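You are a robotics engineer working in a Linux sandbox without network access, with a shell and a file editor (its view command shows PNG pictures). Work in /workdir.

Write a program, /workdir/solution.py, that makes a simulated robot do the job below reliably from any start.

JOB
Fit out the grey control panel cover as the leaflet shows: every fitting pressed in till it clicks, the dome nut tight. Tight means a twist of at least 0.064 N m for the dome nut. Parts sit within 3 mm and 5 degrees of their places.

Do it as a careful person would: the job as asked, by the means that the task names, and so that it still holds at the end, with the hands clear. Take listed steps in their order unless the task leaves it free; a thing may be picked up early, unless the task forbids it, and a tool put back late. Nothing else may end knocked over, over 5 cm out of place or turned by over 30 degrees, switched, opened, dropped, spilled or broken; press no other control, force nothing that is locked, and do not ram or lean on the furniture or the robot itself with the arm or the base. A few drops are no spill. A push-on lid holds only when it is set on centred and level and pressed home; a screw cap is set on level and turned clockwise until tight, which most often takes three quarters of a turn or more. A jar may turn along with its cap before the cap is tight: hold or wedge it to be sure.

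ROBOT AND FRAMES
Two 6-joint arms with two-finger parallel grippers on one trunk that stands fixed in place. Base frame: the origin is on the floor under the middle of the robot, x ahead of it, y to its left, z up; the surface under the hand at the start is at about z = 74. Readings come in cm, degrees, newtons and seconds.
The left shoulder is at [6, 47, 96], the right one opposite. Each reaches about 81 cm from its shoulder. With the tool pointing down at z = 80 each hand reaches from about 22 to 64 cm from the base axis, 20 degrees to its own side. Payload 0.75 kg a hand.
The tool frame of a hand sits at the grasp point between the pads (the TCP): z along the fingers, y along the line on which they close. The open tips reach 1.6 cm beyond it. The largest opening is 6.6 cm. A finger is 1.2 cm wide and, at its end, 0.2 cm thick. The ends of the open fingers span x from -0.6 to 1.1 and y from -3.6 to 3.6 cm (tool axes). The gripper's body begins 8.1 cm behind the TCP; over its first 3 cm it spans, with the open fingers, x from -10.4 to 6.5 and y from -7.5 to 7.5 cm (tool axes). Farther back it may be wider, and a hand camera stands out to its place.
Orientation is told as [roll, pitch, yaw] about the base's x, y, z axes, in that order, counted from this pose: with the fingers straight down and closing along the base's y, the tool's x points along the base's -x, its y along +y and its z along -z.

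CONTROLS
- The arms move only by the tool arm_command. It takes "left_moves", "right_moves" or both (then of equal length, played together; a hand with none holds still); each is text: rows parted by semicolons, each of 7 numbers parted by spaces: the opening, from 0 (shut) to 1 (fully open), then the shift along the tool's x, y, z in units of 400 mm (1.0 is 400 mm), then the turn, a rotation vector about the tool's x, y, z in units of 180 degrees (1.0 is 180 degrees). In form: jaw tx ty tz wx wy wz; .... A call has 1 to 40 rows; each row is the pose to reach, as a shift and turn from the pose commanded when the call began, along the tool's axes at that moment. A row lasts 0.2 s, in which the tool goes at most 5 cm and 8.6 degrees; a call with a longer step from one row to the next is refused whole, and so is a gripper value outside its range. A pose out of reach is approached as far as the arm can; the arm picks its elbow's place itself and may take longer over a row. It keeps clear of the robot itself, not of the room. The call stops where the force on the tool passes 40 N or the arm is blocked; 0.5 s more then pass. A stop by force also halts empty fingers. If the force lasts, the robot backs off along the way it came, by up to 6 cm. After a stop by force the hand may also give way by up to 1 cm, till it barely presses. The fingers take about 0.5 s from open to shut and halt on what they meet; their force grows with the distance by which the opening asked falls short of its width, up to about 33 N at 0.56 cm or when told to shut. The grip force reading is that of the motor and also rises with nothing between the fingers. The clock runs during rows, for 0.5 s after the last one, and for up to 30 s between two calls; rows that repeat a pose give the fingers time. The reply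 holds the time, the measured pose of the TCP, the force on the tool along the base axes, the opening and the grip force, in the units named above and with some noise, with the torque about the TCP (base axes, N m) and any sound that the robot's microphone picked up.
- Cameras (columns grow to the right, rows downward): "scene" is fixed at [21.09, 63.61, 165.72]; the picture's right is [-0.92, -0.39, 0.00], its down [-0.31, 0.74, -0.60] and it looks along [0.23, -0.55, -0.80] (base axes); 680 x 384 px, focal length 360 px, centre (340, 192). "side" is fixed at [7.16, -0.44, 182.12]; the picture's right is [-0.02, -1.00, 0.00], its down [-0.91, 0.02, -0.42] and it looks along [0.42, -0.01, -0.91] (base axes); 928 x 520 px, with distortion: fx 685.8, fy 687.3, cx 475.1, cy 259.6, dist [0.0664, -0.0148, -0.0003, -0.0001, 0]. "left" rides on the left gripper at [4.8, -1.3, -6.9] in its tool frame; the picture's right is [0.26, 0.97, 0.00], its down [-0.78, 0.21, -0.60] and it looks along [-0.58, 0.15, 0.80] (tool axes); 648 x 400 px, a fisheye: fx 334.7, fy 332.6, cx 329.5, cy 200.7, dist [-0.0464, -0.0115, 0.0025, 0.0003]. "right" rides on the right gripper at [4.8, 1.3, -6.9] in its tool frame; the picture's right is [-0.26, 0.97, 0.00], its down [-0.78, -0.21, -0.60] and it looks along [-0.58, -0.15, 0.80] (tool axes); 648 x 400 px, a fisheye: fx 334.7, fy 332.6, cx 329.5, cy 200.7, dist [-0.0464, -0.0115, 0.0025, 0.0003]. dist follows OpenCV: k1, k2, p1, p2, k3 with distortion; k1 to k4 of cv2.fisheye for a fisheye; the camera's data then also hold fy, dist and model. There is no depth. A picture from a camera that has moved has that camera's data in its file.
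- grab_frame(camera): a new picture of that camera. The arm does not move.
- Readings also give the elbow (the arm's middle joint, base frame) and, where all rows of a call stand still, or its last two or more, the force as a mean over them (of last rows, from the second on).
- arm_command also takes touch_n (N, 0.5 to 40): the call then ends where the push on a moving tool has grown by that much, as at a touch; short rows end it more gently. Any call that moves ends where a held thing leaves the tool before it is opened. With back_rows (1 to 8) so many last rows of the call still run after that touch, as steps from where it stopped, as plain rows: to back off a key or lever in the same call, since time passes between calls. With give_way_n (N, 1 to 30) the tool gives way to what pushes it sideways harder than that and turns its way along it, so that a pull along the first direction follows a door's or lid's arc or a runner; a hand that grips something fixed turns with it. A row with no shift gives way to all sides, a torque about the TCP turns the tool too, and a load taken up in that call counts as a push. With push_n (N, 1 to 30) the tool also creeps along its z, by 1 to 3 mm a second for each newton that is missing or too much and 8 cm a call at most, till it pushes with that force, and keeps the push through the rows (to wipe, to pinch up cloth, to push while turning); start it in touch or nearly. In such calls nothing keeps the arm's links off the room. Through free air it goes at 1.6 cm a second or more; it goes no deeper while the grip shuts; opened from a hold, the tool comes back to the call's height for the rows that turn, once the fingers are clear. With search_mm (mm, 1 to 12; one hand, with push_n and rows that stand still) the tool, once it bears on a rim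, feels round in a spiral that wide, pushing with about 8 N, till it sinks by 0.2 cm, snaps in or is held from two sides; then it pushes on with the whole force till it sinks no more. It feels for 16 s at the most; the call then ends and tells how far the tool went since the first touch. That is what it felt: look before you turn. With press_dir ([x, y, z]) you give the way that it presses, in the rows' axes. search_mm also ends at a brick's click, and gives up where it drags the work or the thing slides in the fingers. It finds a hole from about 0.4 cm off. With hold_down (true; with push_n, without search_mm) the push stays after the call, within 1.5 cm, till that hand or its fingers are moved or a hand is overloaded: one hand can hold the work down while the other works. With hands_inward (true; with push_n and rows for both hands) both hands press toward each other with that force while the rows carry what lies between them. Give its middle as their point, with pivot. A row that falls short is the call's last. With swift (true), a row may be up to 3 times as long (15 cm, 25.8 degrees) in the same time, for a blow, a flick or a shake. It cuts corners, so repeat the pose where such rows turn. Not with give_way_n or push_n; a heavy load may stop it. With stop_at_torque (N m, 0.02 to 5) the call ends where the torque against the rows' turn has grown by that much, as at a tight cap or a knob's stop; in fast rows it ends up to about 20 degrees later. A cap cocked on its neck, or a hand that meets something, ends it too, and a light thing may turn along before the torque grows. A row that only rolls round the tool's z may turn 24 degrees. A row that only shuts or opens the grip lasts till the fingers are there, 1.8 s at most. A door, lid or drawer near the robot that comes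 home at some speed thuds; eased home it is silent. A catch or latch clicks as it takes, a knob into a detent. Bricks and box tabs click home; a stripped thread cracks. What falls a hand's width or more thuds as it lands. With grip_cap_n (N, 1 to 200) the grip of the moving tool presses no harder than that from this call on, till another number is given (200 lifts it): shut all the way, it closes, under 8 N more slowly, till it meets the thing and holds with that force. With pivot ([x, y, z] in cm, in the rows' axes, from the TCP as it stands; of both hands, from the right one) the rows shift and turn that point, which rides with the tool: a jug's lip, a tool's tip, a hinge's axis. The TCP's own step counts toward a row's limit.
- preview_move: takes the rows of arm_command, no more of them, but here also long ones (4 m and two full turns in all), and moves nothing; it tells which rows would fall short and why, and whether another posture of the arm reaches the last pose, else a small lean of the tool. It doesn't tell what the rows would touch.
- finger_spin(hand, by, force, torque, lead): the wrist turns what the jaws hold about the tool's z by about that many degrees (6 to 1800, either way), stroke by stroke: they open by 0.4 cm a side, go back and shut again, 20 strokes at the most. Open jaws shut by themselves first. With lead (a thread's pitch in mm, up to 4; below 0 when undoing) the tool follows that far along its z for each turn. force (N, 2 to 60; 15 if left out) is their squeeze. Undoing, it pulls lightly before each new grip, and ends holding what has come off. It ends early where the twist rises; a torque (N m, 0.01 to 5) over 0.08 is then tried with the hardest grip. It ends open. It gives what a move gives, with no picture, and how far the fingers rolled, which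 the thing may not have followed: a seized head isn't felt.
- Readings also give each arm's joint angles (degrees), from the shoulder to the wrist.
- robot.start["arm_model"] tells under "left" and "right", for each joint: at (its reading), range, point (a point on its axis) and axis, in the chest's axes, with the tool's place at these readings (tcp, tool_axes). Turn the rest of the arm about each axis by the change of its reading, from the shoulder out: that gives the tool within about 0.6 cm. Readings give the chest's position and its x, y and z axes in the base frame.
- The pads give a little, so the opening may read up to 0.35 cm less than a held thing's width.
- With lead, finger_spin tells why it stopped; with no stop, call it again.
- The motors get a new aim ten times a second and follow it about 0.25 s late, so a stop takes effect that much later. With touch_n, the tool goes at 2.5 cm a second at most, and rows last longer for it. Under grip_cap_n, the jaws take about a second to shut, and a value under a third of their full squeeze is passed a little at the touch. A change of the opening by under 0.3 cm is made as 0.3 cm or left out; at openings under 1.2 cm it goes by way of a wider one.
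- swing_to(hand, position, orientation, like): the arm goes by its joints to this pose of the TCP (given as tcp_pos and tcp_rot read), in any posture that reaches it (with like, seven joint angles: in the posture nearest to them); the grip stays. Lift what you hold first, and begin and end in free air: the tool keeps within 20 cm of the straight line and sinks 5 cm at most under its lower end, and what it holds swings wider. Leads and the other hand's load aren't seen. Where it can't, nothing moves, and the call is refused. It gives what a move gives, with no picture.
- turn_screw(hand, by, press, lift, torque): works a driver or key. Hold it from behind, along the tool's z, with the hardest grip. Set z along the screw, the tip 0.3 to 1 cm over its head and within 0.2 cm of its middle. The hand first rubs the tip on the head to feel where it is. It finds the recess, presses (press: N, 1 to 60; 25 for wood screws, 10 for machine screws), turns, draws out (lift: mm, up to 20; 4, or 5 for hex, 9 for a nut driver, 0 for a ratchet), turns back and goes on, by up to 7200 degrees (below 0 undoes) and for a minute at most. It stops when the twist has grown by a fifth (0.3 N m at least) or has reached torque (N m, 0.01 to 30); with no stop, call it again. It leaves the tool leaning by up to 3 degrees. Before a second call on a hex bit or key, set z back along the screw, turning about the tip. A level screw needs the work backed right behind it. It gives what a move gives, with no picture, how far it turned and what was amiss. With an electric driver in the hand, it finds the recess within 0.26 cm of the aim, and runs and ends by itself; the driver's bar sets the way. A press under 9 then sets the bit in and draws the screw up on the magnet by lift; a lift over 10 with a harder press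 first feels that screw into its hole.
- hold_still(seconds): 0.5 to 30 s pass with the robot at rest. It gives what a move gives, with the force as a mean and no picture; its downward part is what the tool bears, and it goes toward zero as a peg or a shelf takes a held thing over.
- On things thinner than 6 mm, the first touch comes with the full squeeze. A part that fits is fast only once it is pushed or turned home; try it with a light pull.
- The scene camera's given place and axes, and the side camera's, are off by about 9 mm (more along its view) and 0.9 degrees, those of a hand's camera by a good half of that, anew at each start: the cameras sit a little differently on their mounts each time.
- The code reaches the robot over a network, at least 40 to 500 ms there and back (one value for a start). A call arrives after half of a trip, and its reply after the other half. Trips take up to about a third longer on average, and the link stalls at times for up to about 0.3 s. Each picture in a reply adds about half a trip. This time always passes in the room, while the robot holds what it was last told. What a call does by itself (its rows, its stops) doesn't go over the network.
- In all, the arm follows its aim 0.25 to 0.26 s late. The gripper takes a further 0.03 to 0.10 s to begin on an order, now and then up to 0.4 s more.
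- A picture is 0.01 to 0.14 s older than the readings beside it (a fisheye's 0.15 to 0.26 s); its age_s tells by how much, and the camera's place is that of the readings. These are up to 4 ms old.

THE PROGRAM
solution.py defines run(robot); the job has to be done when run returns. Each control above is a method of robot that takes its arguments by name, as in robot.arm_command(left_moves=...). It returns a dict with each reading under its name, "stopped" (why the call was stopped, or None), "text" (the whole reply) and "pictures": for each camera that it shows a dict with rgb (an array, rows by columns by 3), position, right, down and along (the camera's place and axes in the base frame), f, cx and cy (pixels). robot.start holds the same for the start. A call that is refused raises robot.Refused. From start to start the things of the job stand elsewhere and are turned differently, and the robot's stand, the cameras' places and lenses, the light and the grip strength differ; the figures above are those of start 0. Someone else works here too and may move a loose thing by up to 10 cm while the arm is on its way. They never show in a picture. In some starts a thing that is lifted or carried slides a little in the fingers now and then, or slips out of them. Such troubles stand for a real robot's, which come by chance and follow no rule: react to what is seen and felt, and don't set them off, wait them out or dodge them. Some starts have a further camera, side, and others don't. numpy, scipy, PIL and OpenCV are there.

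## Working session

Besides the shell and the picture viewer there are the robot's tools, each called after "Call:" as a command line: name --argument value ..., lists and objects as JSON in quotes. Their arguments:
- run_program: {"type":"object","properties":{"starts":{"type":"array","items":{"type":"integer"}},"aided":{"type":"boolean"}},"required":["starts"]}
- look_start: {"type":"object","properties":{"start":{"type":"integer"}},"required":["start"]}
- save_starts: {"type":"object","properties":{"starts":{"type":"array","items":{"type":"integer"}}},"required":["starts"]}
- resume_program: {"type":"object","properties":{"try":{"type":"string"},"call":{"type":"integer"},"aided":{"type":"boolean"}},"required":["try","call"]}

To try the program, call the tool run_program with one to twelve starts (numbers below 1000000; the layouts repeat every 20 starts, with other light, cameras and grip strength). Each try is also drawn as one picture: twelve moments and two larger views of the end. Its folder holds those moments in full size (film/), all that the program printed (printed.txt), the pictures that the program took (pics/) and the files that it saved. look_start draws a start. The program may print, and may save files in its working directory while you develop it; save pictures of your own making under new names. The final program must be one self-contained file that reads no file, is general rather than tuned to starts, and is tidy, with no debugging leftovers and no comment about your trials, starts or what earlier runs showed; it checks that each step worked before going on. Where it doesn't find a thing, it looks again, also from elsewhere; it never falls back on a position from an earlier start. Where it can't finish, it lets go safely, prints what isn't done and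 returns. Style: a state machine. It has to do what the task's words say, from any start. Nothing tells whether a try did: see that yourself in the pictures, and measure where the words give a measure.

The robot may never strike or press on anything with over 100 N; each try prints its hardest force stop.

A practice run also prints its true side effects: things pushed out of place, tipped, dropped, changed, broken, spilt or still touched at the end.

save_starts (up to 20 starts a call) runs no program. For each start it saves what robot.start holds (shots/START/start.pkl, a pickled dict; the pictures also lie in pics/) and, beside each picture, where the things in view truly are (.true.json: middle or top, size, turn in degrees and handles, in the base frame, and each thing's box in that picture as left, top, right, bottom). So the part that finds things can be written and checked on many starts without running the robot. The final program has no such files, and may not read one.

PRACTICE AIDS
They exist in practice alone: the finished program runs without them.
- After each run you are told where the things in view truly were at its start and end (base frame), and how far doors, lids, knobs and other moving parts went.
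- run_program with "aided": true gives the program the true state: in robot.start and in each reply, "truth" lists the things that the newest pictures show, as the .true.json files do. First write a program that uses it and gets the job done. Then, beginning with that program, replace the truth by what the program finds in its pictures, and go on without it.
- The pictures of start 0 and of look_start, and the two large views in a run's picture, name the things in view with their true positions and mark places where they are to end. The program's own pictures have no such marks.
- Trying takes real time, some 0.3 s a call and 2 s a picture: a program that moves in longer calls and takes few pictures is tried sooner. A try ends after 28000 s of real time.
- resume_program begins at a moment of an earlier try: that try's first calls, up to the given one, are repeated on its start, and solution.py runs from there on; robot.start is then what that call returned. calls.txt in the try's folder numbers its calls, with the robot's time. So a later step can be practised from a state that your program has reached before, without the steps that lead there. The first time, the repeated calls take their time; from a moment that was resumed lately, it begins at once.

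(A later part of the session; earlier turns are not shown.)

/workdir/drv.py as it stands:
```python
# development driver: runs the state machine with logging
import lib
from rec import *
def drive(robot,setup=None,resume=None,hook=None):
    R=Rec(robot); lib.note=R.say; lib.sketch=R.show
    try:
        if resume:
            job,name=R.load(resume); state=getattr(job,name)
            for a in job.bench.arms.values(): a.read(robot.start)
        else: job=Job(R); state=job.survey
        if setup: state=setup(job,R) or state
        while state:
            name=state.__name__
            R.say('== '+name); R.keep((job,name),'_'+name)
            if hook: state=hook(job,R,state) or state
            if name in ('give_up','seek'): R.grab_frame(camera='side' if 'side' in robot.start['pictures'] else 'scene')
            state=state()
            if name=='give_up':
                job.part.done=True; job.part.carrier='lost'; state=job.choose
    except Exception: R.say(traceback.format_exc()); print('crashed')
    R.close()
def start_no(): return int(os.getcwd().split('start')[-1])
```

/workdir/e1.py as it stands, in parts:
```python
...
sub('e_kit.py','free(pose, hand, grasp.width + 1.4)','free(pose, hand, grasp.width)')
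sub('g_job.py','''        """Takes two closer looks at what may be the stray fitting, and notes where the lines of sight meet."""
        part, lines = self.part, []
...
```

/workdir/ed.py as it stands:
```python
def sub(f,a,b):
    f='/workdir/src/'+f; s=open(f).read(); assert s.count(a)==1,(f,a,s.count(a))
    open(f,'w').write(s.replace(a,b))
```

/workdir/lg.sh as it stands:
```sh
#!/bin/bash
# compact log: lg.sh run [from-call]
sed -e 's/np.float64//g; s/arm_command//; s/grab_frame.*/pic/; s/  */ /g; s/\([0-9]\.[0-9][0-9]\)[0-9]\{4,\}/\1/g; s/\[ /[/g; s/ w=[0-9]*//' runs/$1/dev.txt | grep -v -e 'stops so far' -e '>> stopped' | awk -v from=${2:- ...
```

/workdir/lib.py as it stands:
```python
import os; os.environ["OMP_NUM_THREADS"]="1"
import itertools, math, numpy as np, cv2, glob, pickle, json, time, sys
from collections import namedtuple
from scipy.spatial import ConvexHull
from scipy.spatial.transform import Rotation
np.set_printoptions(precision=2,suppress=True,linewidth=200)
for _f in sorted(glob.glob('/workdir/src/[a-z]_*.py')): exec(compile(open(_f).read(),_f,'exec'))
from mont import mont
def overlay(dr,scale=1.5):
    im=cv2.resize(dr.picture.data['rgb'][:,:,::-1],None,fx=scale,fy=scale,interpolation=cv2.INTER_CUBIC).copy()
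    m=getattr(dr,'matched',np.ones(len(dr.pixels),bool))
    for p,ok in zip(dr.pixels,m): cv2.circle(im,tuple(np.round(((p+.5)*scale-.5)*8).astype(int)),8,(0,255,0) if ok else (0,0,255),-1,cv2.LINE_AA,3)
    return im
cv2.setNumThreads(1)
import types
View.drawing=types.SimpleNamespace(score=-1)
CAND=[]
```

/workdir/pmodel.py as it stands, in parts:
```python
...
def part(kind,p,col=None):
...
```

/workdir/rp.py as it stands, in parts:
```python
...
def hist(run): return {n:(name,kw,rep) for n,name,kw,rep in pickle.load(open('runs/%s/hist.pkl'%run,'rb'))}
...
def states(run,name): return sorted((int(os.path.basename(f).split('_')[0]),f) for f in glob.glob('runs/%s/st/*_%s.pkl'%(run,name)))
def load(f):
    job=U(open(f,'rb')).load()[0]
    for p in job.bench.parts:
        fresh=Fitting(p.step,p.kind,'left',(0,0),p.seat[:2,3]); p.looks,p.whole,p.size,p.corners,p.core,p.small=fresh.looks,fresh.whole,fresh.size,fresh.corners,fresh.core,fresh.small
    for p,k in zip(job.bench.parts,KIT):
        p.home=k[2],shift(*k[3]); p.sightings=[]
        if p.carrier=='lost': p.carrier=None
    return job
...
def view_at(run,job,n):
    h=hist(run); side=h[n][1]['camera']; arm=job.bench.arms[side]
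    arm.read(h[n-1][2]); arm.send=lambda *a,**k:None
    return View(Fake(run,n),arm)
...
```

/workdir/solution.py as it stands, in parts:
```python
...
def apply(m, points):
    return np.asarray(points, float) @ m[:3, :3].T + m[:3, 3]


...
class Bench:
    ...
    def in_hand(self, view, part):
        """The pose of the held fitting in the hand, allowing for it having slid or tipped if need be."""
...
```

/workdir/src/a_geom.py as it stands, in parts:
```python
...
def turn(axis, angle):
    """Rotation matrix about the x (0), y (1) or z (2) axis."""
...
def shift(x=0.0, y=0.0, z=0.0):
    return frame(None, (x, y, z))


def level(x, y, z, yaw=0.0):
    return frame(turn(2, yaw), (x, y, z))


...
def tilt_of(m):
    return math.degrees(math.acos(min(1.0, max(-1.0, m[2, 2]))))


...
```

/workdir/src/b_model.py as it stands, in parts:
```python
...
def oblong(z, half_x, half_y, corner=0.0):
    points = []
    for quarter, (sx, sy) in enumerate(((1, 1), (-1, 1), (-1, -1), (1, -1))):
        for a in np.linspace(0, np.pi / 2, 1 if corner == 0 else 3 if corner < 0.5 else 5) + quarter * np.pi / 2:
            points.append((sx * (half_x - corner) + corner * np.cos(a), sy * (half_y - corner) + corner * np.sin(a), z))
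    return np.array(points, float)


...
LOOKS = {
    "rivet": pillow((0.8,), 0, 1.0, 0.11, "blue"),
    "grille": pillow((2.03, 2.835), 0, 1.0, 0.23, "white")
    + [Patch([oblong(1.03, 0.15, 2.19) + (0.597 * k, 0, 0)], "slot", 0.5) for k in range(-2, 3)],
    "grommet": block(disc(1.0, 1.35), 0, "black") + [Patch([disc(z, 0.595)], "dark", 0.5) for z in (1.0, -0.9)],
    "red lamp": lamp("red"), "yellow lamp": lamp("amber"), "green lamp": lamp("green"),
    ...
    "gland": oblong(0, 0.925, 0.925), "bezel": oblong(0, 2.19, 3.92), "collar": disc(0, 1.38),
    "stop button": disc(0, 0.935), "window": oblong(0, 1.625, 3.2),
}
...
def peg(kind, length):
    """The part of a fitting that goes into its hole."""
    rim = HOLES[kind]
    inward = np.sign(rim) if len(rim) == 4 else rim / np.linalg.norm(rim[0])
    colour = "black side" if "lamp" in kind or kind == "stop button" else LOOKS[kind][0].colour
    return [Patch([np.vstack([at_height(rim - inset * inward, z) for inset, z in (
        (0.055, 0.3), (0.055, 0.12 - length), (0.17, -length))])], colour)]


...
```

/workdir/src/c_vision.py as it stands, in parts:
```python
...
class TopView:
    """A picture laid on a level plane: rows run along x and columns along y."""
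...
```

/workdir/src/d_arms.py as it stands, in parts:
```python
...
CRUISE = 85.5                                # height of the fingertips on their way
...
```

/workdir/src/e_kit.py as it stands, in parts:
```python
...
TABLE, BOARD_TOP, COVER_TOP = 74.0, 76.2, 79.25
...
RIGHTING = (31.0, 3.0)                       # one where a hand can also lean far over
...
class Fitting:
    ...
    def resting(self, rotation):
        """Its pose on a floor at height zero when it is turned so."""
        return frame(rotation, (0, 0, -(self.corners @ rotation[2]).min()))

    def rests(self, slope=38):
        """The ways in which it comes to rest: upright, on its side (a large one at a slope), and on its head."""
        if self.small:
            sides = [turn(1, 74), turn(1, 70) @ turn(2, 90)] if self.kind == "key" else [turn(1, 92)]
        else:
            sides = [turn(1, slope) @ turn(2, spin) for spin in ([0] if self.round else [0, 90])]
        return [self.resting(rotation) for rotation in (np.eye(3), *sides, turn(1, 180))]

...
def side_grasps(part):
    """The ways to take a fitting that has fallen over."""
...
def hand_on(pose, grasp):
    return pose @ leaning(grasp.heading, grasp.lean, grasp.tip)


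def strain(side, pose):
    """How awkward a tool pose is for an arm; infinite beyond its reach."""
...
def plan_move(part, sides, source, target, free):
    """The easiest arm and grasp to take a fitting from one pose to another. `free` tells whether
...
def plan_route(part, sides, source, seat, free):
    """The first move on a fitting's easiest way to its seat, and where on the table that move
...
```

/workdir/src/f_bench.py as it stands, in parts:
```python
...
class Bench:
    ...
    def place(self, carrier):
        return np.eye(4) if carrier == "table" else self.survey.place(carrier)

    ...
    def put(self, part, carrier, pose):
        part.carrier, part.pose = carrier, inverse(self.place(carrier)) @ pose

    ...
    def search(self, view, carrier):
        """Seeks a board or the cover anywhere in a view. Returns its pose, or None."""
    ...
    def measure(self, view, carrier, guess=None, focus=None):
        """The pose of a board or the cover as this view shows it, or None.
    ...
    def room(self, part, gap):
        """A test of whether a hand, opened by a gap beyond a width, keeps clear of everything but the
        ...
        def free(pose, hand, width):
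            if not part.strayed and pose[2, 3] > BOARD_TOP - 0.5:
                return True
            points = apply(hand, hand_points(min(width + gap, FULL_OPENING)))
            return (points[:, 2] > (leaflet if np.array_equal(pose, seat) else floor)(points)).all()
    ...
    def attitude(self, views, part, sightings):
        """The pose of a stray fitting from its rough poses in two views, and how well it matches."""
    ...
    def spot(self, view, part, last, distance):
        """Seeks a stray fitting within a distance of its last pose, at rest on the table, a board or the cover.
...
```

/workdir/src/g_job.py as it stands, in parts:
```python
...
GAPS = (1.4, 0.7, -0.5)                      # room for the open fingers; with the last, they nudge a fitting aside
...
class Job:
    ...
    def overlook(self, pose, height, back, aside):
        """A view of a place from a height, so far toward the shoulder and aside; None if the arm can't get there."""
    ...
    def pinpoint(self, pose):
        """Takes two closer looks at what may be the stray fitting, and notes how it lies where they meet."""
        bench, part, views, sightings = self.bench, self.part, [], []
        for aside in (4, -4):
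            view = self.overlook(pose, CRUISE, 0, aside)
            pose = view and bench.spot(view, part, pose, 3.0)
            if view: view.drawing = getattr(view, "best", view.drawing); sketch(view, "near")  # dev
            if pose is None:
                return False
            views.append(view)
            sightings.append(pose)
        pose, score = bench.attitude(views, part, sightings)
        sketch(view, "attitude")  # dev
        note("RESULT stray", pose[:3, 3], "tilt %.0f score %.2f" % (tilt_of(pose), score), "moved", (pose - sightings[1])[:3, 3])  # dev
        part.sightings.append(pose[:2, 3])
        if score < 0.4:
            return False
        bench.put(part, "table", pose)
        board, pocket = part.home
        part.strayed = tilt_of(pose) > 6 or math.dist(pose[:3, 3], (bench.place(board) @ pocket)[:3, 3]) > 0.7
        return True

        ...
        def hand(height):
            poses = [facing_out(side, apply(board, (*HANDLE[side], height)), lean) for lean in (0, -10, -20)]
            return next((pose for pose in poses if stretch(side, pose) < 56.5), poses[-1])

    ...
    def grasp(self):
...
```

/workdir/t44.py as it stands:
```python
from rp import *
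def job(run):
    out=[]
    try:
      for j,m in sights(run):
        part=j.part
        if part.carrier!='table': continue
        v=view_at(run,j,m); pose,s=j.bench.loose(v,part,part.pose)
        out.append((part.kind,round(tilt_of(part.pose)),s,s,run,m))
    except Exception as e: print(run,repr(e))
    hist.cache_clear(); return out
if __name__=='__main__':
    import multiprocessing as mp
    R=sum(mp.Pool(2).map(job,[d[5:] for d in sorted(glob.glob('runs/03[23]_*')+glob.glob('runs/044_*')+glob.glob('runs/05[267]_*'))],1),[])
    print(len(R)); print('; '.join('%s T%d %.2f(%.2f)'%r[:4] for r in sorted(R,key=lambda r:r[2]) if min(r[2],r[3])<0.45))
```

View /workdir/v/a.png

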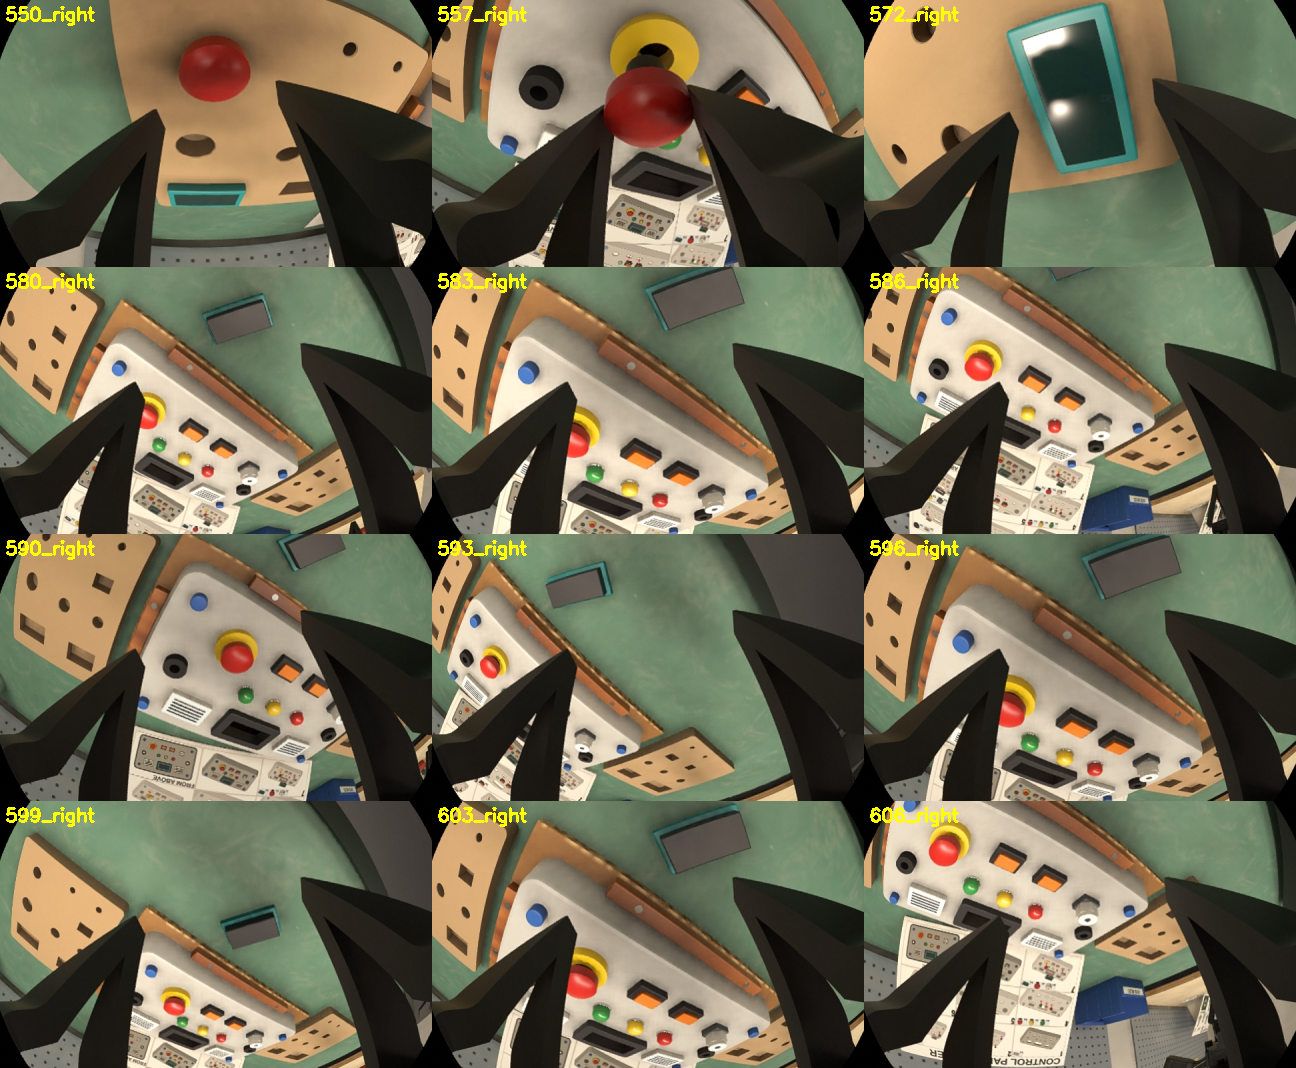

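```bash
cd /workdir && cat rp.py | head -60; cat rec.py | head -70; cat sol_res.py; python3 - <<'EOF'
import glob,re,collections
D=collections.defaultdict(list)
for d in sorted(glob.glob('runs/03[23]_*')+glob.glob('runs/058_*')):
    kind=None;n=0
    for l in open(d+'/dev.txt'):
        if l.startswith('#'): n=int(l.split()[0][1:])
        m=re.search(r'RESULT seek (.*?) (hand|table|left|right|cover|None)',l)
        if m: kind=m.group(1)
        m=re.search(r'RESULT stray .* tilt (\d+) score ([\d.]+)',l)
        if m and int(m.group(1))>45: D[kind].append((d[5:],n,int(m.group(1)),float(m.group(2))))
for k,v in D.items(): print(k,len(v),sorted(v,key=lambda x:-x[2])[:3])
EOF
```

```text
# replay helpers
from lib import *
import functools
class U(pickle.Unpickler):
    def persistent_load(self,i): return None
@functools.lru_cache(None)
def hist(run): return {n:(name,kw,rep) for n,name,kw,rep in pickle.load(open('runs/%s/hist.pkl'%run,'rb'))}
@functools.lru_cache(None)
def picmap(run):
    files=[f for f in sorted(glob.glob('runs/%s/pics/*.png'%run),key=lambda f:int(os.path.basename(f).split('_')[0])) if not os.path.basename(f).startswith('000')]
    calls=[n for n,(name,kw,rep) in hist(run).items() if name=='grab_frame']
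    assert len(files)==len(calls),(len(files),len(calls))
    return dict(zip(calls,files))
def picdata(run,n):
    f=picmap(run)[n]; d=json.load(open(f[:-4]+'.json')); d['rgb']=cv2.imread(f)[:,:,::-1].copy(); return d
class Fake:
    def __init__(s,run,n): s.run,s.n=run,n
    def grab_frame(s,camera): return {'pictures':{camera:picdata(s.run,s.n)}}
def states(run,name): return sorted((int(os.path.basename(f).split('_')[0]),f) for f in glob.glob('runs/%s/st/*_%s.pkl'%(run,name)))
def load(f):
    job=U(open(f,'rb')).load()[0]
    for p in job.bench.parts:
        fresh=Fitting(p.step,p.kind,'left',(0,0),p.seat[:2,3]); p.looks,p.whole,p.size,p.corners,p.core,p.small=fresh.looks,fresh.whole,fresh.size,fresh.corners,fresh.core,fresh.small
    for p,k in zip(job.bench.parts,KIT):
        p.home=k[2],shift(*k[3]); p.sightings=[]
        if p.carrier=='lost': p.carrier=None
    return job
def crop(im,x,y,w=80,h=60,s=6):
    x=int(np.clip(x,w//2,im.shape[1]-w//2)); y=int(np.clip(y,h//2,im.shape[0]-h//2))
    return cv2.resize(im[y-h//2:y+h//2,x-w//2:x+w//2],None,fx=s,fy=s,interpolation=cv2.INTER_CUBIC)
def grid(ims,cols,out='v/a.png'):
    ims=list(ims)+[np.zeros_like(ims[0])]*(-len(ims)%cols)
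    cv2.imwrite(out,np.vstack([np.hstack(ims[i:i+cols]) for i in range(0,len(ims),cols)]))
import lib
lib.note=lambda *a:None; lib.sketch=lambda *a:None
def view_at(run,job,n):
    h=hist(run); side=h[n][1]['camera']; arm=job.bench.arms[side]
    arm.read(h[n-1][2]); arm.send=lambda *a,**k:None
    return View(Fake(run,n),arm)
def sights(run):
    """(job, picture number) for the first picture of each approach"""
    h=hist(run)
    for n,f in states(run,'approach'):
        m=next((k for k in range(n+1,n+8) if k in h and h[k][0]=='grab_frame'),None)
        if m: yield load(f),m
# development recorder
from lib import *
import os, traceback
class Rec:
    def __init__(s,robot,base=0):
        s._r=robot; s.start=robot.start; s.Refused=robot.Refused; s.n=base; s.f=open('dev.txt','a',buffering=1); s.t=robot.start['time_s']; s.w0=time.time(); s.hist=[]
    def say(s,*a): print('   ',*a,file=s.f)
    def __getattr__(s,name):
        if name.startswith('_'): raise AttributeError(name)
        def call(**kw):
            rep=getattr(s._r,name)(**kw); s.n+=1
            s.t=rep.get('time_s',s.t)
            opts={k:v for k,v in kw.items() if not k.endswith('_moves')}
            line='#%d t=%.1f w=%.0f %s %s'%(s.n,s.t,time.time()-s.w0,name,opts or '')
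            hs=[k[:-6] for k in kw if k.endswith('_moves')]+([kw['hand']] if 'hand' in kw else [])
            for h in hs:
                line+=' %s rows %d p%s F%s w%.2f g%.0f'%(h[0],kw.get(h+'_moves','').count(';')+1,rep[h+'_tcp_pos'],rep.get(h+'_mean force',rep[h+'_ft_force']),rep[h+'_gripper_width'],rep[h+'_grasp_force'])
            if rep.get('stopped'): line+=' STOP '+str(rep['stopped'])
            if name!='grab_frame':
                for l in rep['text'].split('\n'):
                    if l.strip() and not l.startswith(('left_','right_','time_s','chest','left joints','right joints')): line+='\n      >> '+l[:300]
            print(line,file=s.f)
            s.hist.append((s.n,name,kw,{k:v for k,v in rep.items() if k!='pictures'}))
            return rep
        return call
    def show(s,view,tag): 
        os.makedirs('ov',exist_ok=True)
        if hasattr(view.drawing,'pixels'): cv2.imwrite('ov/%03d_%s.jpg'%(s.n,tag),overlay(view.drawing,1.5),[1,88])
    def keep(s,obj,tag=''):
        os.makedirs('st',exist_ok=True)
        class P(pickle.Pickler):
            def persistent_id(self,o): return 'robot' if o is s else None
        with open('st/%03d%s.pkl'%(s.n,tag),'wb') as f: P(f).dump(obj)
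    def load(s,path):
        class U(pickle.Unpickler):
            def persistent_load(self,i): return s
        s.n=int(os.path.basename(path)[:-4].split('_')[0])
        return U(open(path,'rb')).load()
    def close(s): pickle.dump(s.hist,open('hist.pkl','wb'))
import sys; sys.path.insert(0,'/workdir')
from drv import *
# resumes a try of the final program just after a drop: surveys afresh, then seeks the lost part
CASES={277:(11,(50,9,84),lambda i,p:i<11), 281:(14,(59,24,85),lambda i,p:i<16 and i!=14)}
def run(robot):
    def setup(job,R):
        idx,last,done=CASES[start_no()]
        for i,p in enumerate(job.bench.parts):
            if done(i,p): p.done=True; p.carrier='cover'; p.pose=p.seat
        part=job.part=job.bench.parts[idx]; part.carrier=None
        job.survey()
        part.carrier='table'; part.pose=shift(*last)
        return job.seek
    def hook(job,R,state):
        if state.__name__=="choose" and job.bench.parts[CASES[start_no()][0]].done: return lambda: None
    drive(robot,setup=setup,hook=hook)
rivet 32 [('058_start349', 243, 180, 0.98), ('033_start131', 186, 179, 0.66), ('058_start340', 108, 179, 0.87)]
grommet 4 [('058_start340', 413, 88, 0.95), ('058_start349', 449, 71, 0.92), ('033_start129', 403, 67, 0.94)]
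green lamp 6 [('033_start131', 412, 119, 0.74), ('033_start136', 600, 95, 0.91), ('058_start343', 596, 90, 0.92)]
yellow lamp 3 [('033_start129', 550, 179, 0.71), ('033_start129', 532, 150, 0.74), ('058_start346', 717, 84, 0.93)]
red lamp 23 [('033_start129', 591, 151, 0.73), ('033_start129', 629, 151, 0.75), ('033_start129', 647, 151, 0.76)]
stop button 7 [('058_start340', 1137, 151, 0.23), ('058_start349', 1166, 76, 1.05), ('033_start131', 905, 71, 0.62)]
grille 6 [('058_start340', 268, 177, 1.06), ('058_start340', 238, 175, 1.06), ('058_start340', 248, 174, 1.06)]
key 6 [('058_start340', 682, 139, 1.02), ('058_start346', 814, 93, 0.58), ('058_start346', 838, 76, 0.96)]
gland 2 [('058_start346', 888, 119, 0.62), ('058_start343', 922, 91, 1.01)]
bezel 2 [('058_start343', 1066, 115, 0.39), ('058_start343', 1081, 51, 0.21)]
nut 1 [('058_start343', 1107, 83, 0.78)]
```

```bash
cd /workdir && python3 - <<'EOF'
import cv2,numpy as np,glob
def cr(f,tag,w=300,h=260):
    im=cv2.imread(f); g=(im[...,1]>200)&(im[...,0]<70)&(im[...,2]<70)
    ys,xs=np.nonzero(g); x,y=(int(np.median(xs)),int(np.median(ys))) if len(xs) else (480,200)
    x=np.clip(x,w//2,im.shape[1]-w//2); y=np.clip(y,h//2,im.shape[0]-h//2)
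    t=cv2.resize(im[y-h//2:y+h//2,x-w//2:x+w//2],(300,260)); cv2.putText(t,tag,(4,16),0,0.5,(0,255,255),1); return t
T=[]
for k,r,n in [('rivet','058_start349',243),('grommet','058_start340',413),('green','058_start343',596),('stop','058_start349',1166),('grille','058_start340',268),('key','058_start340',682),('gland','058_start343',922),('bezel','058_start343',985),('nut','058_start343',1107)]:
    T.append(cr('runs/%s/ov/%03d_attitude.jpg'%(r,n),k,*( (300,260) if k in('grille','bezel') else (180,156))))
import re
for kind in ('bezel','collar','window'):
    n=0;cur=None;got=None
    for l in open('runs/058_start346/dev.txt'):
        if l.startswith('#'): n=int(l.split()[0][1:])
        if 'PLAN' in l: cur=l.split()[1]
        if l.strip().startswith('held') and cur==kind: got=n
    im=cv2.imread('runs/058_start346/ov/%03d_held.jpg'%got); t=cv2.resize(im[:,140:832],(300,260),interpolation=cv2.INTER_AREA); T.append(t)
cv2.imwrite('v/a.png',np.vstack([np.hstack(T[i:i+4]) for i in range(0,12,4)]))
EOF
```

```text
(no output)
```

View /workdir/v/a.png

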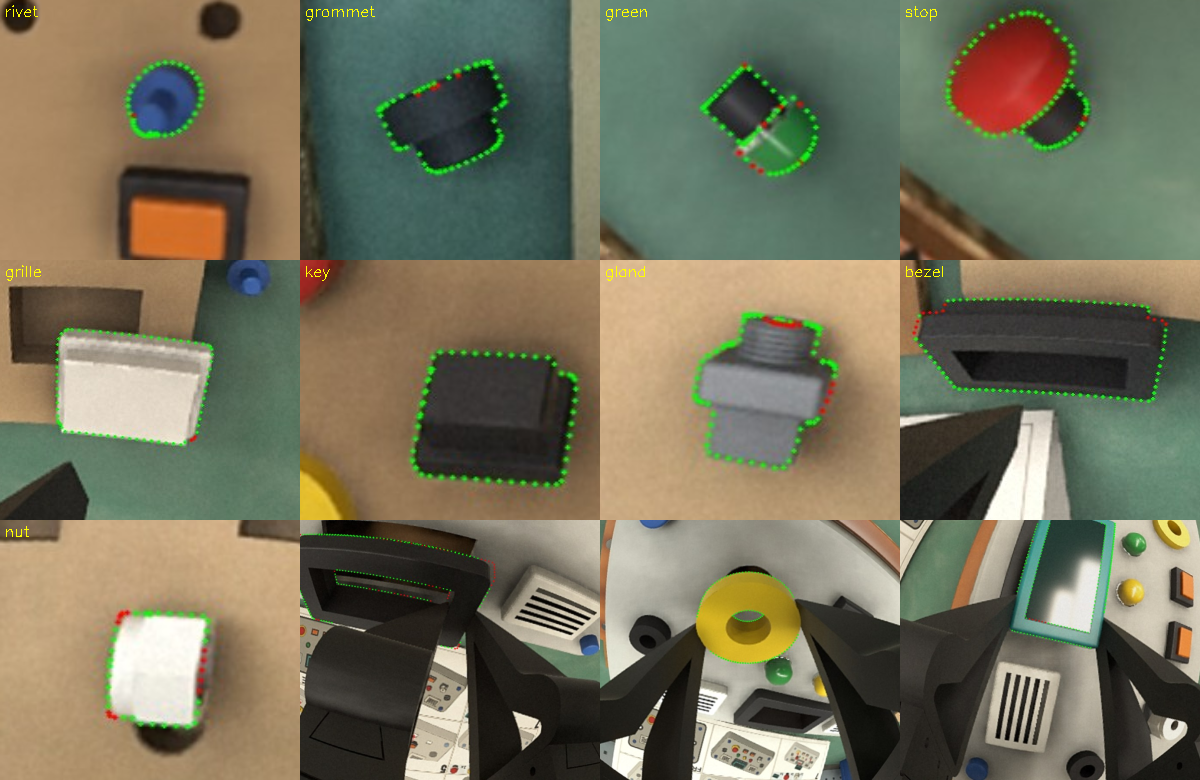

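```bash
cd /workdir && python3 - <<'EOF'
import cv2,numpy as np
T=[]
for n,(x,y) in {580:(357,78),583:(395,50),593:(222,80),599:(378,195)}.items():
    im=cv2.imread('runs/059_start322/pics/%d_right.png'%n)
    rgb=im[...,::-1].astype(float)
    g=(rgb[...,1]>1.08*rgb[...,0])&(rgb[...,1]>1.1*rgb[...,2])
    print(n,'peg',np.median(rgb[y-4:y+5,x-4:x+5].reshape(-1,3),0),'table',np.median(rgb[g],0))
    y0=max(y-60,0); T.append(cv2.resize(im[y0:y0+120,x-90:x+90],None,fx=3,fy=3,interpolation=cv2.INTER_CUBIC))
cv2.imwrite('v/a.png',np.vstack([np.hstack(T[:2]),np.hstack(T[2:])]))
EOF
```

```text
580 peg [98. 90. 82.] table [110. 133. 104.]
583 peg [94. 87. 79.] table [111. 133. 104.]
593 peg [100.  92.  84.] table [113. 135. 106.]
599 peg [86. 79. 72.] table [114. 137. 107.]
```

View /workdir/v/a.png

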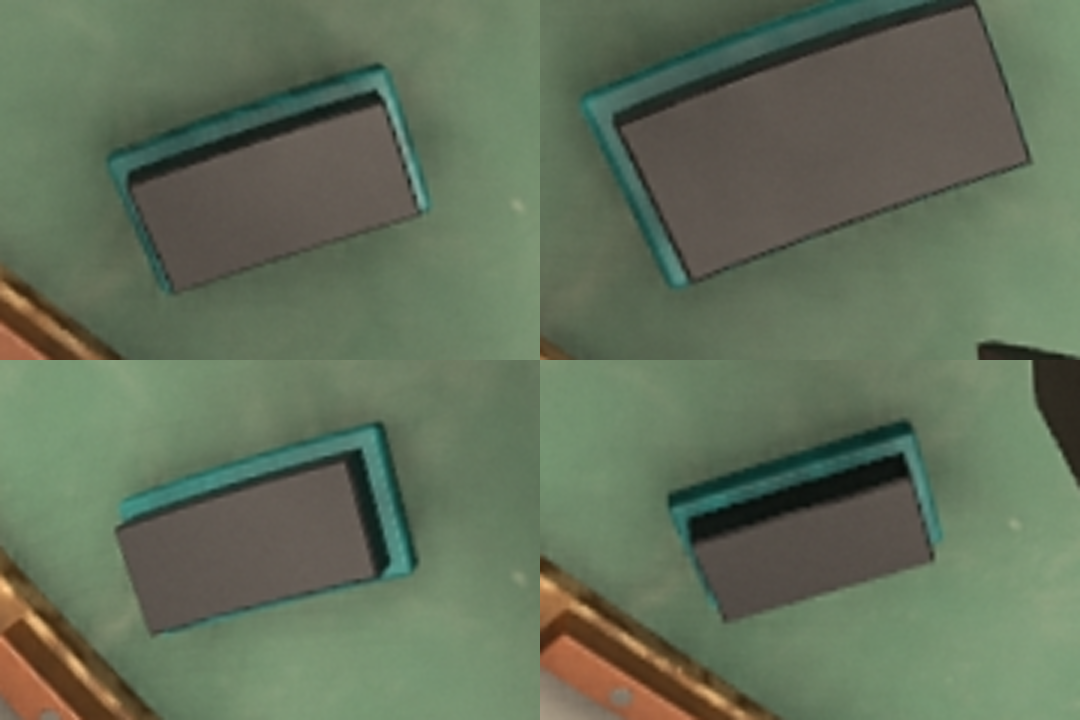

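```bash
cd /workdir && cat > t45.py <<'EOF'
from rp import *
out=[]
for d in sorted(glob.glob('runs/058_*')+glob.glob('runs/03[23]_*')):
    run=d[5:]; h=hist(run)
    for name in ('aim','stand'):
        for n,f in states(run,name):
            j=load(f)
            if j.part.kind!='window' or j.part.carrier!='hand' or (n+2) not in h or h[n+2][0]!='grab_frame': continue
            v=view_at(run,j,n+2); p=j.bench.in_hand(v,j.part)
            out.append((run,n,v.drawing.score,apply(p,(0,0,-1.35))))
    hist.cache_clear()
pickle.dump(out,open(sys.argv[1],'wb'))
EOF
python3 t45.py w_old.pkl
python3 - <<'EOF'
from ed import sub
sub('b_model.py','''    colour = "black side" if "lamp" in kind or kind == "stop button" else LOOKS[kind][0].colour
''','''    darker = {"stop button": "black side", "window": "grey side"}
    colour = "black side" if "lamp" in kind else darker.get(kind, LOOKS[kind][0].colour)
''')
EOF
python3 t45.py w_new.pkl; python3 - <<'EOF'
import pickle,numpy as np
a,b=(pickle.load(open(f,'rb')) for f in('w_old.pkl','w_new.pkl'))
print(len(a),' '.join('%.2f>%.2f(%.2f)'%(x[2],y[2],np.linalg.norm(x[3]-y[3])) for x,y in zip(a,b)))
EOF
python3 t44.py | grep -v FileNot | tr ';' '\n' | grep window
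sed -i 's/^CASES={/CASES={322:(18,(35,-3,85),lambda i,p:i<18), /' sol_res.py && cp sol_res.py solution.py
```

```text
31 0.96>0.96(0.00) 0.95>0.95(0.00) 0.94>0.94(0.00) 0.77>0.77(0.00) 0.38>0.38(0.00) 0.86>0.86(0.00) 0.90>0.90(0.00) 0.91>0.91(0.00) 0.83>0.83(0.00) 0.89>0.89(0.00) 0.95>0.95(0.00) 0.82>0.82(0.00) 0.92>0.92(0.00) 0.99>0.99(0.00) 0.85>0.85(0.00) 0.94>0.94(0.00) -1.00>-1.00(0.00) 0.92>0.92(0.00) 0.96>0.96(0.00) 0.92>0.92(0.00) 0.90>0.90(0.00) 0.99>0.99(0.00) 0.96>0.96(0.00) 0.94>0.94(0.00) 0.95>0.95(0.00) 0.77>0.77(0.00) 0.98>0.98(0.00) 0.99>0.99(0.00) 0.96>0.96(0.00) 0.97>0.97(0.00) 0.80>0.83(0.02)
 window T0 0.05(0.05)
 window T0 0.15(0.15)
 window T3 0.24(0.24)
```

Call:
resume_program --try "059_start322" --call 520 --aided false

```text
start 322: the program ran to its end; ended at 1256 s after 66 calls; force stops 3, the hardest at 40 N; side effects: none; picture: runs/060_start322/film.png
truly, at the start (base frame, cm): stop collar middle [54.1, -33.5, 76.2], turned -91.0 degrees; display bezel middle [55.1, 43.2, 76.2], turned -88.0 degrees; vent grille middle [55.5, 32.7, 76.2], turned -88.0 degrees; vent grille middle [62.2, -21.4, 76.2], turned -91.0 degrees; lamp lens middle [55.3, -19.8, 76.4], turned -91.0 degrees; lamp lens middle [48.5, 31.0, 76.4], turned -88.0 degrees; lamp lens middle [48.3, 36.5, 76.4], turned -88.0 degrees; push key middle [43.2, 31.8, 76.2], turned -88.0 degrees; push key middle [49.9, -20.8, 76.2], turned -91.0 degrees; rubber grommet middle [48.0, 43.5, 76.2], turned -88.0 degrees; rubber grommet middle [55.2, -25.8, 76.2], turned -91.0 degrees; cable gland middle [42.5, 38.3, 76.5], turned -88.0 degrees; push rivet middle [38.2, 31.1, 76.0], turned -88.0 degrees; push rivet middle [37.8, 36.1, 76.0], turned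 -88.0 degrees; push rivet middle [45.0, -20.2, 76.0], turned -91.0 degrees; push rivet middle [44.9, -25.2, 76.0], turned -91.0 degrees
truly, at the end (base frame, cm): stop collar middle [48.0, -4.1, 79.2], turned -82.0 degrees; display bezel middle [58.6, 4.9, 79.2], turned -90.0 degrees; vent grille middle [58.6, 14.4, 79.2], turned -90.0 degrees; vent grille middle [58.6, -4.6, 79.2], turned -91.0 degrees; lamp lens middle [52.6, 9.4, 79.4], turned -39.0 degrees; lamp lens middle [52.6, 4.9, 79.4], turned -110.0 degrees; lamp lens middle [52.6, 0.4, 79.4], turned -100.0 degrees; push key middle [47.0, 7.5, 79.2], turned -90.0 degrees; push key middle [47.0, 2.3, 79.2], turned -90.0 degrees; rubber grommet middle [53.2, 18.4, 79.3], turned -94.0 degrees; rubber grommet middle [53.2, -8.6, 79.3], turned -78.0 degrees; cable gland middle [48.0, 13.9, 79.5], turned -90.0 degrees; push rivet middle [61.0, 19.7, 79.1], turned -90.0 degrees; push rivet middle [45.4, 19.7, 79.1], turned -100.0 degrees; push rivet middle [61.0, -9.9, 79.1], turned -79.0 degrees; push rivet middle [45.4, -9.9, 79.1], turned -80.0 degrees
The window isn't where it was; looking for it.
```

```bash
cd /workdir && W=170 ./lg.sh 060_start322 | grep -v -E '^#|spot \[' | sed -n '8,90p'; python3 - <<'EOF'
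import cv2,glob,numpy as np
F=sorted(glob.glob('runs/060_start322/ov/*.jpg'))[4:]
print(F)
T=[]
for f in F[:16]:
    im=cv2.resize(cv2.imread(f),(324,200),interpolation=cv2.INTER_AREA); cv2.putText(im,f.split('/')[-1][:-4],(5,16),0,0.5,(0,255,255),1); T.append(im)
T+=[T[0]*0]*(-len(T)%4)
cv2.imwrite('v/a.png',np.vstack([np.hstack(T[i:i+4]) for i in range(0,len(T),4)]))
EOF
```

```text
 RESULT stray [33.11 -2.38 75.76] tilt 168 score 0.34 moved [0.13 0.3 0.76]
 == give_up
 RESULT GIVE UP window None 6.6
 == choose
['runs/060_start322/ov/017_far.jpg', 'runs/060_start322/ov/020_near.jpg', 'runs/060_start322/ov/023_attitude.jpg', 'runs/060_start322/ov/023_near.jpg', 'runs/060_start322/ov/026_far.jpg', 'runs/060_start322/ov/029_near.jpg', 'runs/060_start322/ov/032_near.jpg', 'runs/060_start322/ov/035_far.jpg', 'runs/060_start322/ov/038_near.jpg', 'runs/060_start322/ov/041_near.jpg', 'runs/060_start322/ov/044_far.jpg', 'runs/060_start322/ov/047_near.jpg', 'runs/060_start322/ov/050_near.jpg', 'runs/060_start322/ov/053_far.jpg', 'runs/060_start322/ov/056_near.jpg', 'runs/060_start322/ov/059_near.jpg', 'runs/060_start322/ov/062_far.jpg']
```

View /workdir/v/a.png

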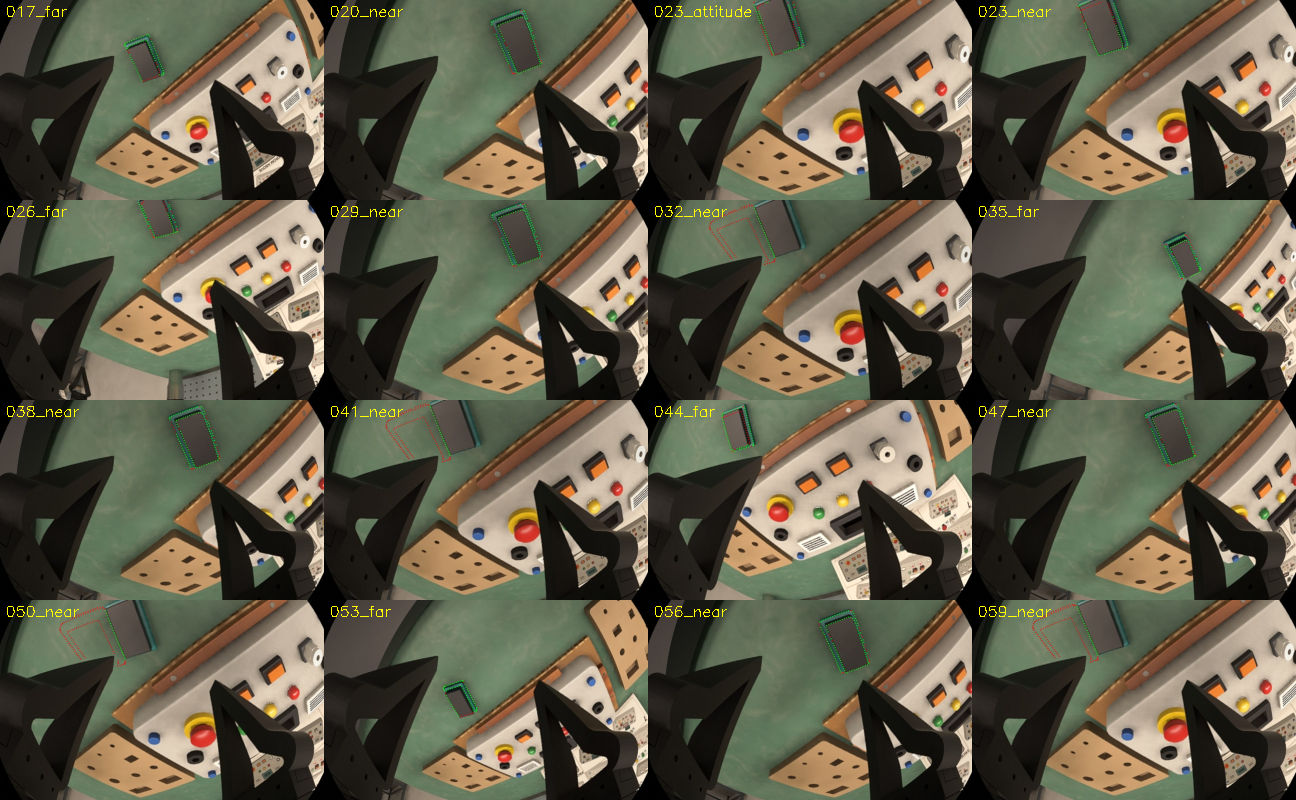

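```bash
cd /workdir && W=170 ./lg.sh 060_start322 15 33 | grep -v -E 'rows' | head -40; python3 - <<'EOF'
import cv2,numpy as np
T=[]
for f,(x,y) in (('020_near',(585,125)),('023_near',(400,110)),('053_far',(410,300))):
    im=cv2.imread('runs/060_start322/ov/%s.jpg'%f); y0=max(y-115,0)
    T.append(cv2.resize(im[y0:y0+230,x-105:x+105],None,fx=2,fy=2,interpolation=cv2.INTER_CUBIC))
cv2.imwrite('v/a.png',np.hstack(T))
EOF
```

```text
#17 t=1068.7 pic
 spot [32.96 -2.37 75. ] 180 0.44 0.93 1.00
#20 t=1083.8 pic
 spot [33.27 -2.46 75. ] 180 0.41 0.79 0.85
#23 t=1091.3 pic
 attitudes 168:0.40(-0.2) 166:0.41(0.6) 166:0.31(0.1) 170:0.33(0.5)
 RESULT stray [33.11 -2.38 75.76] tilt 168 score 0.34 moved [0.13 0.3 0.76]
#26 t=1115.8 pic
 spot [33.32 -2.49 75. ] 180 0.36 0.87 0.77
#29 t=1132.5 pic
 spot [33.3 -2.47 75. ] 180 0.43 0.81 0.75
#32 t=1140.0 pic
```

View /workdir/v/a.png

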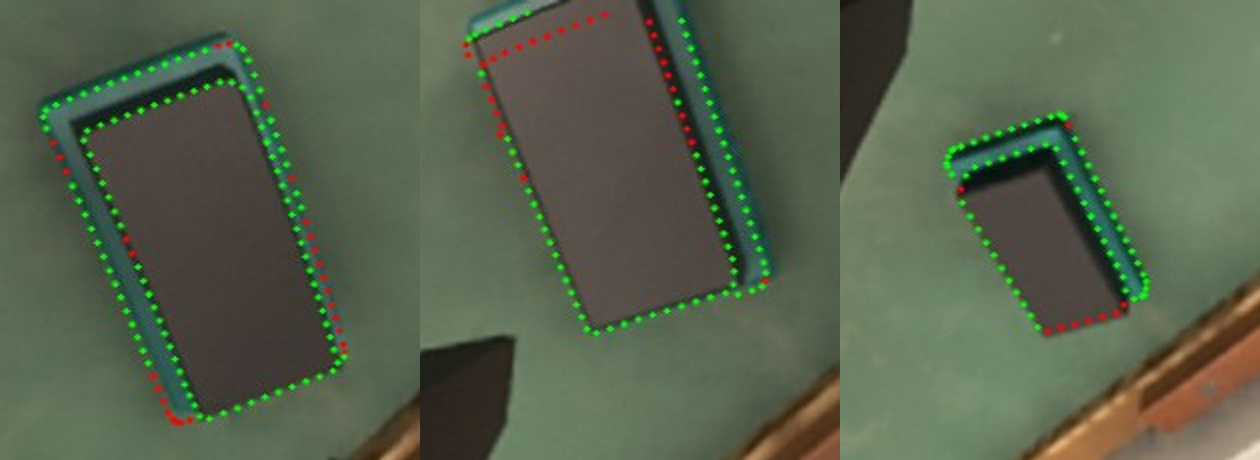

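```bash
cd /workdir && cat > t46.py <<'EOF'
from rp import *
import rp
run='060_start322'; h=hist(run)
files=sorted(glob.glob('runs/%s/pics/*.png'%run),key=lambda f:int(os.path.basename(f).split('_')[0]))
calls=[n for n,(name,kw,rep) in h.items() if name=='grab_frame']
pm=dict(zip(calls[::-1],files[::-1])); rp.picmap=lambda r:pm
def views(ns):
    j=load(states(run,'seek')[0][1]); j.part.carrier=None; V={}
    for n in ns:
        v=view_at(run,j,n)
        for c in ('left','cover'): j.bench.measure(v,c)
        V[n]=v
    return j,V
if __name__=='__main__':
    j,V=views([17,20,29,35,38,44,53])
    for z in (76.0,76.2,76.4,76.6):
        row=[]
        for n,v in V.items():
            top=TopView(v.picture,v.camera,z,[],0.02,(28,39),(-8,4)); rgb=top.rgb
            m=((rgb[...,0]>=rgb[...,1])&(rgb.sum(2)>130)&(rgb[...,0]<1.35*rgb[...,2])&top.valid).astype(np.uint8)
            k,lab,st,_=cv2.connectedComponentsWithStats(m); i=1+st[1:,4].argmax()
            (cy,cx),wh,a=cv2.minAreaRect(np.argwhere(lab==i)[:,::-1].astype(np.float32))
            row.append((28+cx*.02,-8+cy*.02,min(wh)*.01,max(wh)*.01))
        row=np.array(row); print(z,'spread',row[:,:2].std(0),'half',np.median(row[:,2:],0),row[:,3])
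EOF
python3 t46.py
```

```text
76.0 spread [0.08 0.07] half [1.56 3.31] [3.31 3.34 3.33 3.31 3.32 3.23 3.26]
76.2 spread [0.04 0.03] half [1.54 3.29] [3.29 3.31 3.29 3.29 3.28 3.21 3.23]
76.4 spread [0.02 0.03] half [1.53 3.26] [3.26 3.27 3.26 3.26 3.25 3.18 3.21]
76.6 spread [0.05 0.07] half [1.51 3.22] [3.23 3.23 3.22 3.23 3.21 3.15 3.19]
```

```bash
cd /workdir && python3 - <<'EOF'
from ed import sub
sub('b_model.py','"window": oblong(0, 1.625, 3.2),','"window": oblong(0, 1.625, 3.335),')
sub('g_job.py','''            view = self.overlook(pose, CRUISE, 0, aside)
''','''            view = self.overlook(pose, CRUISE, 0.5 * max(COVER_TOP - pose[2, 3], 0.0), aside)
''')
EOF
cat > t47.py <<'EOF'
from t46 import *
lib.note=lambda *a:print('  ',*a)
j,V=views([20,23,29,32]); p=j.part
for a,b in ((20,23),(29,32)):
    p.sightings=[]
    s1=j.bench.spot(V[a],p,shift(33.2,-2.4,75),3.0); s2=j.bench.spot(V[b],p,s1,3.0)
    if s2 is None: print('none'); continue
    pose,score=j.bench.attitude([V[a],V[b]],p,[s1,s2]); print(pose[:3,3],tilt_of(pose),score)
j.bench.put(p,'table',pose); p.strayed=True
for gap in GAPS:
    plan,relay=plan_route(p,j.bench.arms,pose,j.bench.place('cover')@p.seat,j.bench.room(p,gap)); print(gap,plan.cost,plan.side,plan.grasp,None if relay is None else (relay[:3,3],tilt_of(relay),relay[:3,2]))
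EOF
python3 t47.py; python3 t45.py w_new.pkl; python3 - <<'EOF'
import pickle,numpy as np
a,b=(pickle.load(open(f,'rb')) for f in('w_old.pkl','w_new.pkl'))
print(len(a),' '.join('%.2f>%.2f(%.2f)'%(x[2],y[2],np.linalg.norm(x[3]-y[3])) for x,y in zip(a,b) if abs(x[2]-y[2])>0.005 or np.linalg.norm(x[3]-y[3])>0.005))
EOF
```

```text
   spot [33.12 -2.39 75.  ] 180 0.41 0.94 0.99
   spot [33.17 -2.91 74.28] 177 0.38 0.65 0.69
   attitudes 176:0.77(-0.1) 176:0.73(-0.1) 175:0.68(0.0) 173:0.62(0.1)
[33.02 -2.42 75.17] 176.07869087294804 0.7156088948065703
   spot [33.17 -2.38 75.  ] 180 0.43 0.96 1.02
   attitudes 171:0.66(-0.1) 169:0.53(-0.0) 167:0.45(0.1) 167:0.42(0.0)
[33.02 -2.29 75.58] 171.1509478825386 0.6052586504404291
1.4 inf None None (array([31.  ,  3.  , 76.04]), 78.0, array([0.  , 0.98, 0.21]))
0.7 inf None None (array([31.  ,  3.  , 76.04]), 78.0, array([0.  , 0.98, 0.21]))
-0.5 inf None None (array([31.  ,  3.  , 76.04]), 78.0, array([0.  , 0.98, 0.21]))
31 0.80>0.89(0.05)
```

```bash
cd /workdir && cat > t48.py <<'EOF'
from rp import *
j=load(states('060_start322','seek')[0][1]); b=j.bench
for kind in ('window','grille','bezel','collar'):
    p=next(q for q in b.parts if q.kind==kind); p.strayed=True; free=b.room(p,1.4)
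    for spot in ((31,3),(31,-5),(31,11)):
      for yaw in ([0] if p.round else (0,30,90)):
        src=level(*spot,TABLE,yaw)@p.rests()[-1]; row=[]
        for slope in (55,62,70,78):
            stops=[level(*RIGHTING,TABLE,y)@r for r in p.rests(slope)[1:-1] for y in (90,-90)]
            pl=min((plan_move(p,b.arms,src,s,free) for s in stops),key=lambda x:x.cost)
            row.append('%d:%s'%(slope,'-' if pl.side is None else '%.0f %s %d'%(pl.cost,pl.side[0],pl.grasp.lean)))
        print(kind,spot,yaw,row)
EOF
time python3 t48.py
```

```text
window (31, 3) 0 ['55:-', '62:-', '70:-', '78:-']
window (31, 3) 30 ['55:-', '62:-', '70:-', '78:-']
window (31, 3) 90 ['55:-', '62:-', '70:-', '78:-']
window (31, -5) 0 ['55:-', '62:-', '70:-', '78:-']
window (31, -5) 30 ['55:-', '62:-', '70:-', '78:-']
window (31, -5) 90 ['55:-', '62:-', '70:-', '78:-']
window (31, 11) 0 ['55:-', '62:-', '70:-', '78:24 r 128']
window (31, 11) 30 ['55:-', '62:-', '70:-', '78:-']
window (31, 11) 90 ['55:-', '62:-', '70:-', '78:-']
grille (31, 3) 0 ['55:-', '62:-', '70:-', '78:-']
grille (31, 3) 30 ['55:-', '62:-', '70:-', '78:-']
grille (31, 3) 90 ['55:-', '62:-', '70:-', '78:-']
grille (31, -5) 0 ['55:-', '62:-', '70:-', '78:-']
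grille (31, -5) 30 ['55:-', '62:-', '70:-', '78:-']
grille (31, -5) 90 ['55:-', '62:-', '70:-', '78:-']
grille (31, 11) 0 ['55:-', '62:-', '70:-', '78:24 r 128']
grille (31, 11) 30 ['55:-', '62:-', '70:-', '78:-']
grille (31, 11) 90 ['55:-', '62:-', '70:-', '78:-']
bezel (31, 3) 0 ['55:-', '62:-', '70:-', '78:25 r 132']
bezel (31, 3) 30 ['55:-', '62:-', '70:-', '78:-']
bezel (31, 3) 90 ['55:-', '62:-', '70:-', '78:-']
bezel (31, -5) 0 ['55:-', '62:-', '70:-', '78:-']
bezel (31, -5) 30 ['55:-', '62:-', '70:-', '78:-']
bezel (31, -5) 90 ['55:-', '62:-', '70:-', '78:-']
bezel (31, 11) 0 ['55:-', '62:-', '70:-', '78:24 r 128']
bezel (31, 11) 30 ['55:-', '62:-', '70:-', '78:-']
bezel (31, 11) 90 ['55:-', '62:-', '70:-', '78:-']
collar (31, 3) 0 ['55:-', '62:-', '70:-', '78:-']
collar (31, -5) 0 ['55:-', '62:-', '70:-', '78:-']
collar (31, 11) 0 ['55:-', '62:-', '70:-', '78:-']
real	2m26.632s
user	2m26.505s
sys	0m0.063s
```

```bash
cd /workdir && cat > t49.py <<'EOF'
from rp import *
j=load(states('060_start322','seek')[0][1]); b=j.bench
for kind in ('window','collar'):
    p=next(q for q in b.parts if q.kind==kind); p.strayed=True; free=b.room(p,1.4)
    def best(rest,g,yaws):
        out=(99,)
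        for side in ('left','right'):
          for x in (29,32):
            for y in (-9,-3,3,9,15):
              for yaw in yaws:
                pose=level(x,y,TABLE,yaw)@rest; hand=hand_on(pose,g)
                if hand[2,2]<-0.35 and abs(hand[2,1])<0.1 and (c:=strain(side,hand))<60 and free(pose,hand,g.width): R[side]=min(R.get(side,(99,)),(round(c),x,y,yaw))
    for g in side_grasps(p):
        if g.heading!=90 or g.lean not in (112,116,120,124,128,132,228,232,236,240,244): continue
        R={}; best(p.rests()[-1],g,(0,180,20,160,200,-20)); a=R
        row=[]
        if not a: continue
        for slope in (62,70,78):
            R={}
            for spin in (90,270): best(p.resting(turn(1,slope)@turn(2,spin)),g,(90,-90,70,110,-70,-110))
            row.append((slope,R.get('right')))
        print(kind,g.lean,g.cost,a.get('right'),row)
EOF
time python3 t49.py
```

```text
window 128 4.0 (9, 29, 15, 0) [(62, None), (70, None), (78, (9, 29, 3, 90))]
window 132 4.0 (8, 29, 9, 0) [(62, None), (70, None), (78, (10, 29, 9, 90))]
real	0m1.819s
user	0m1.651s
sys	0m0.084s
```

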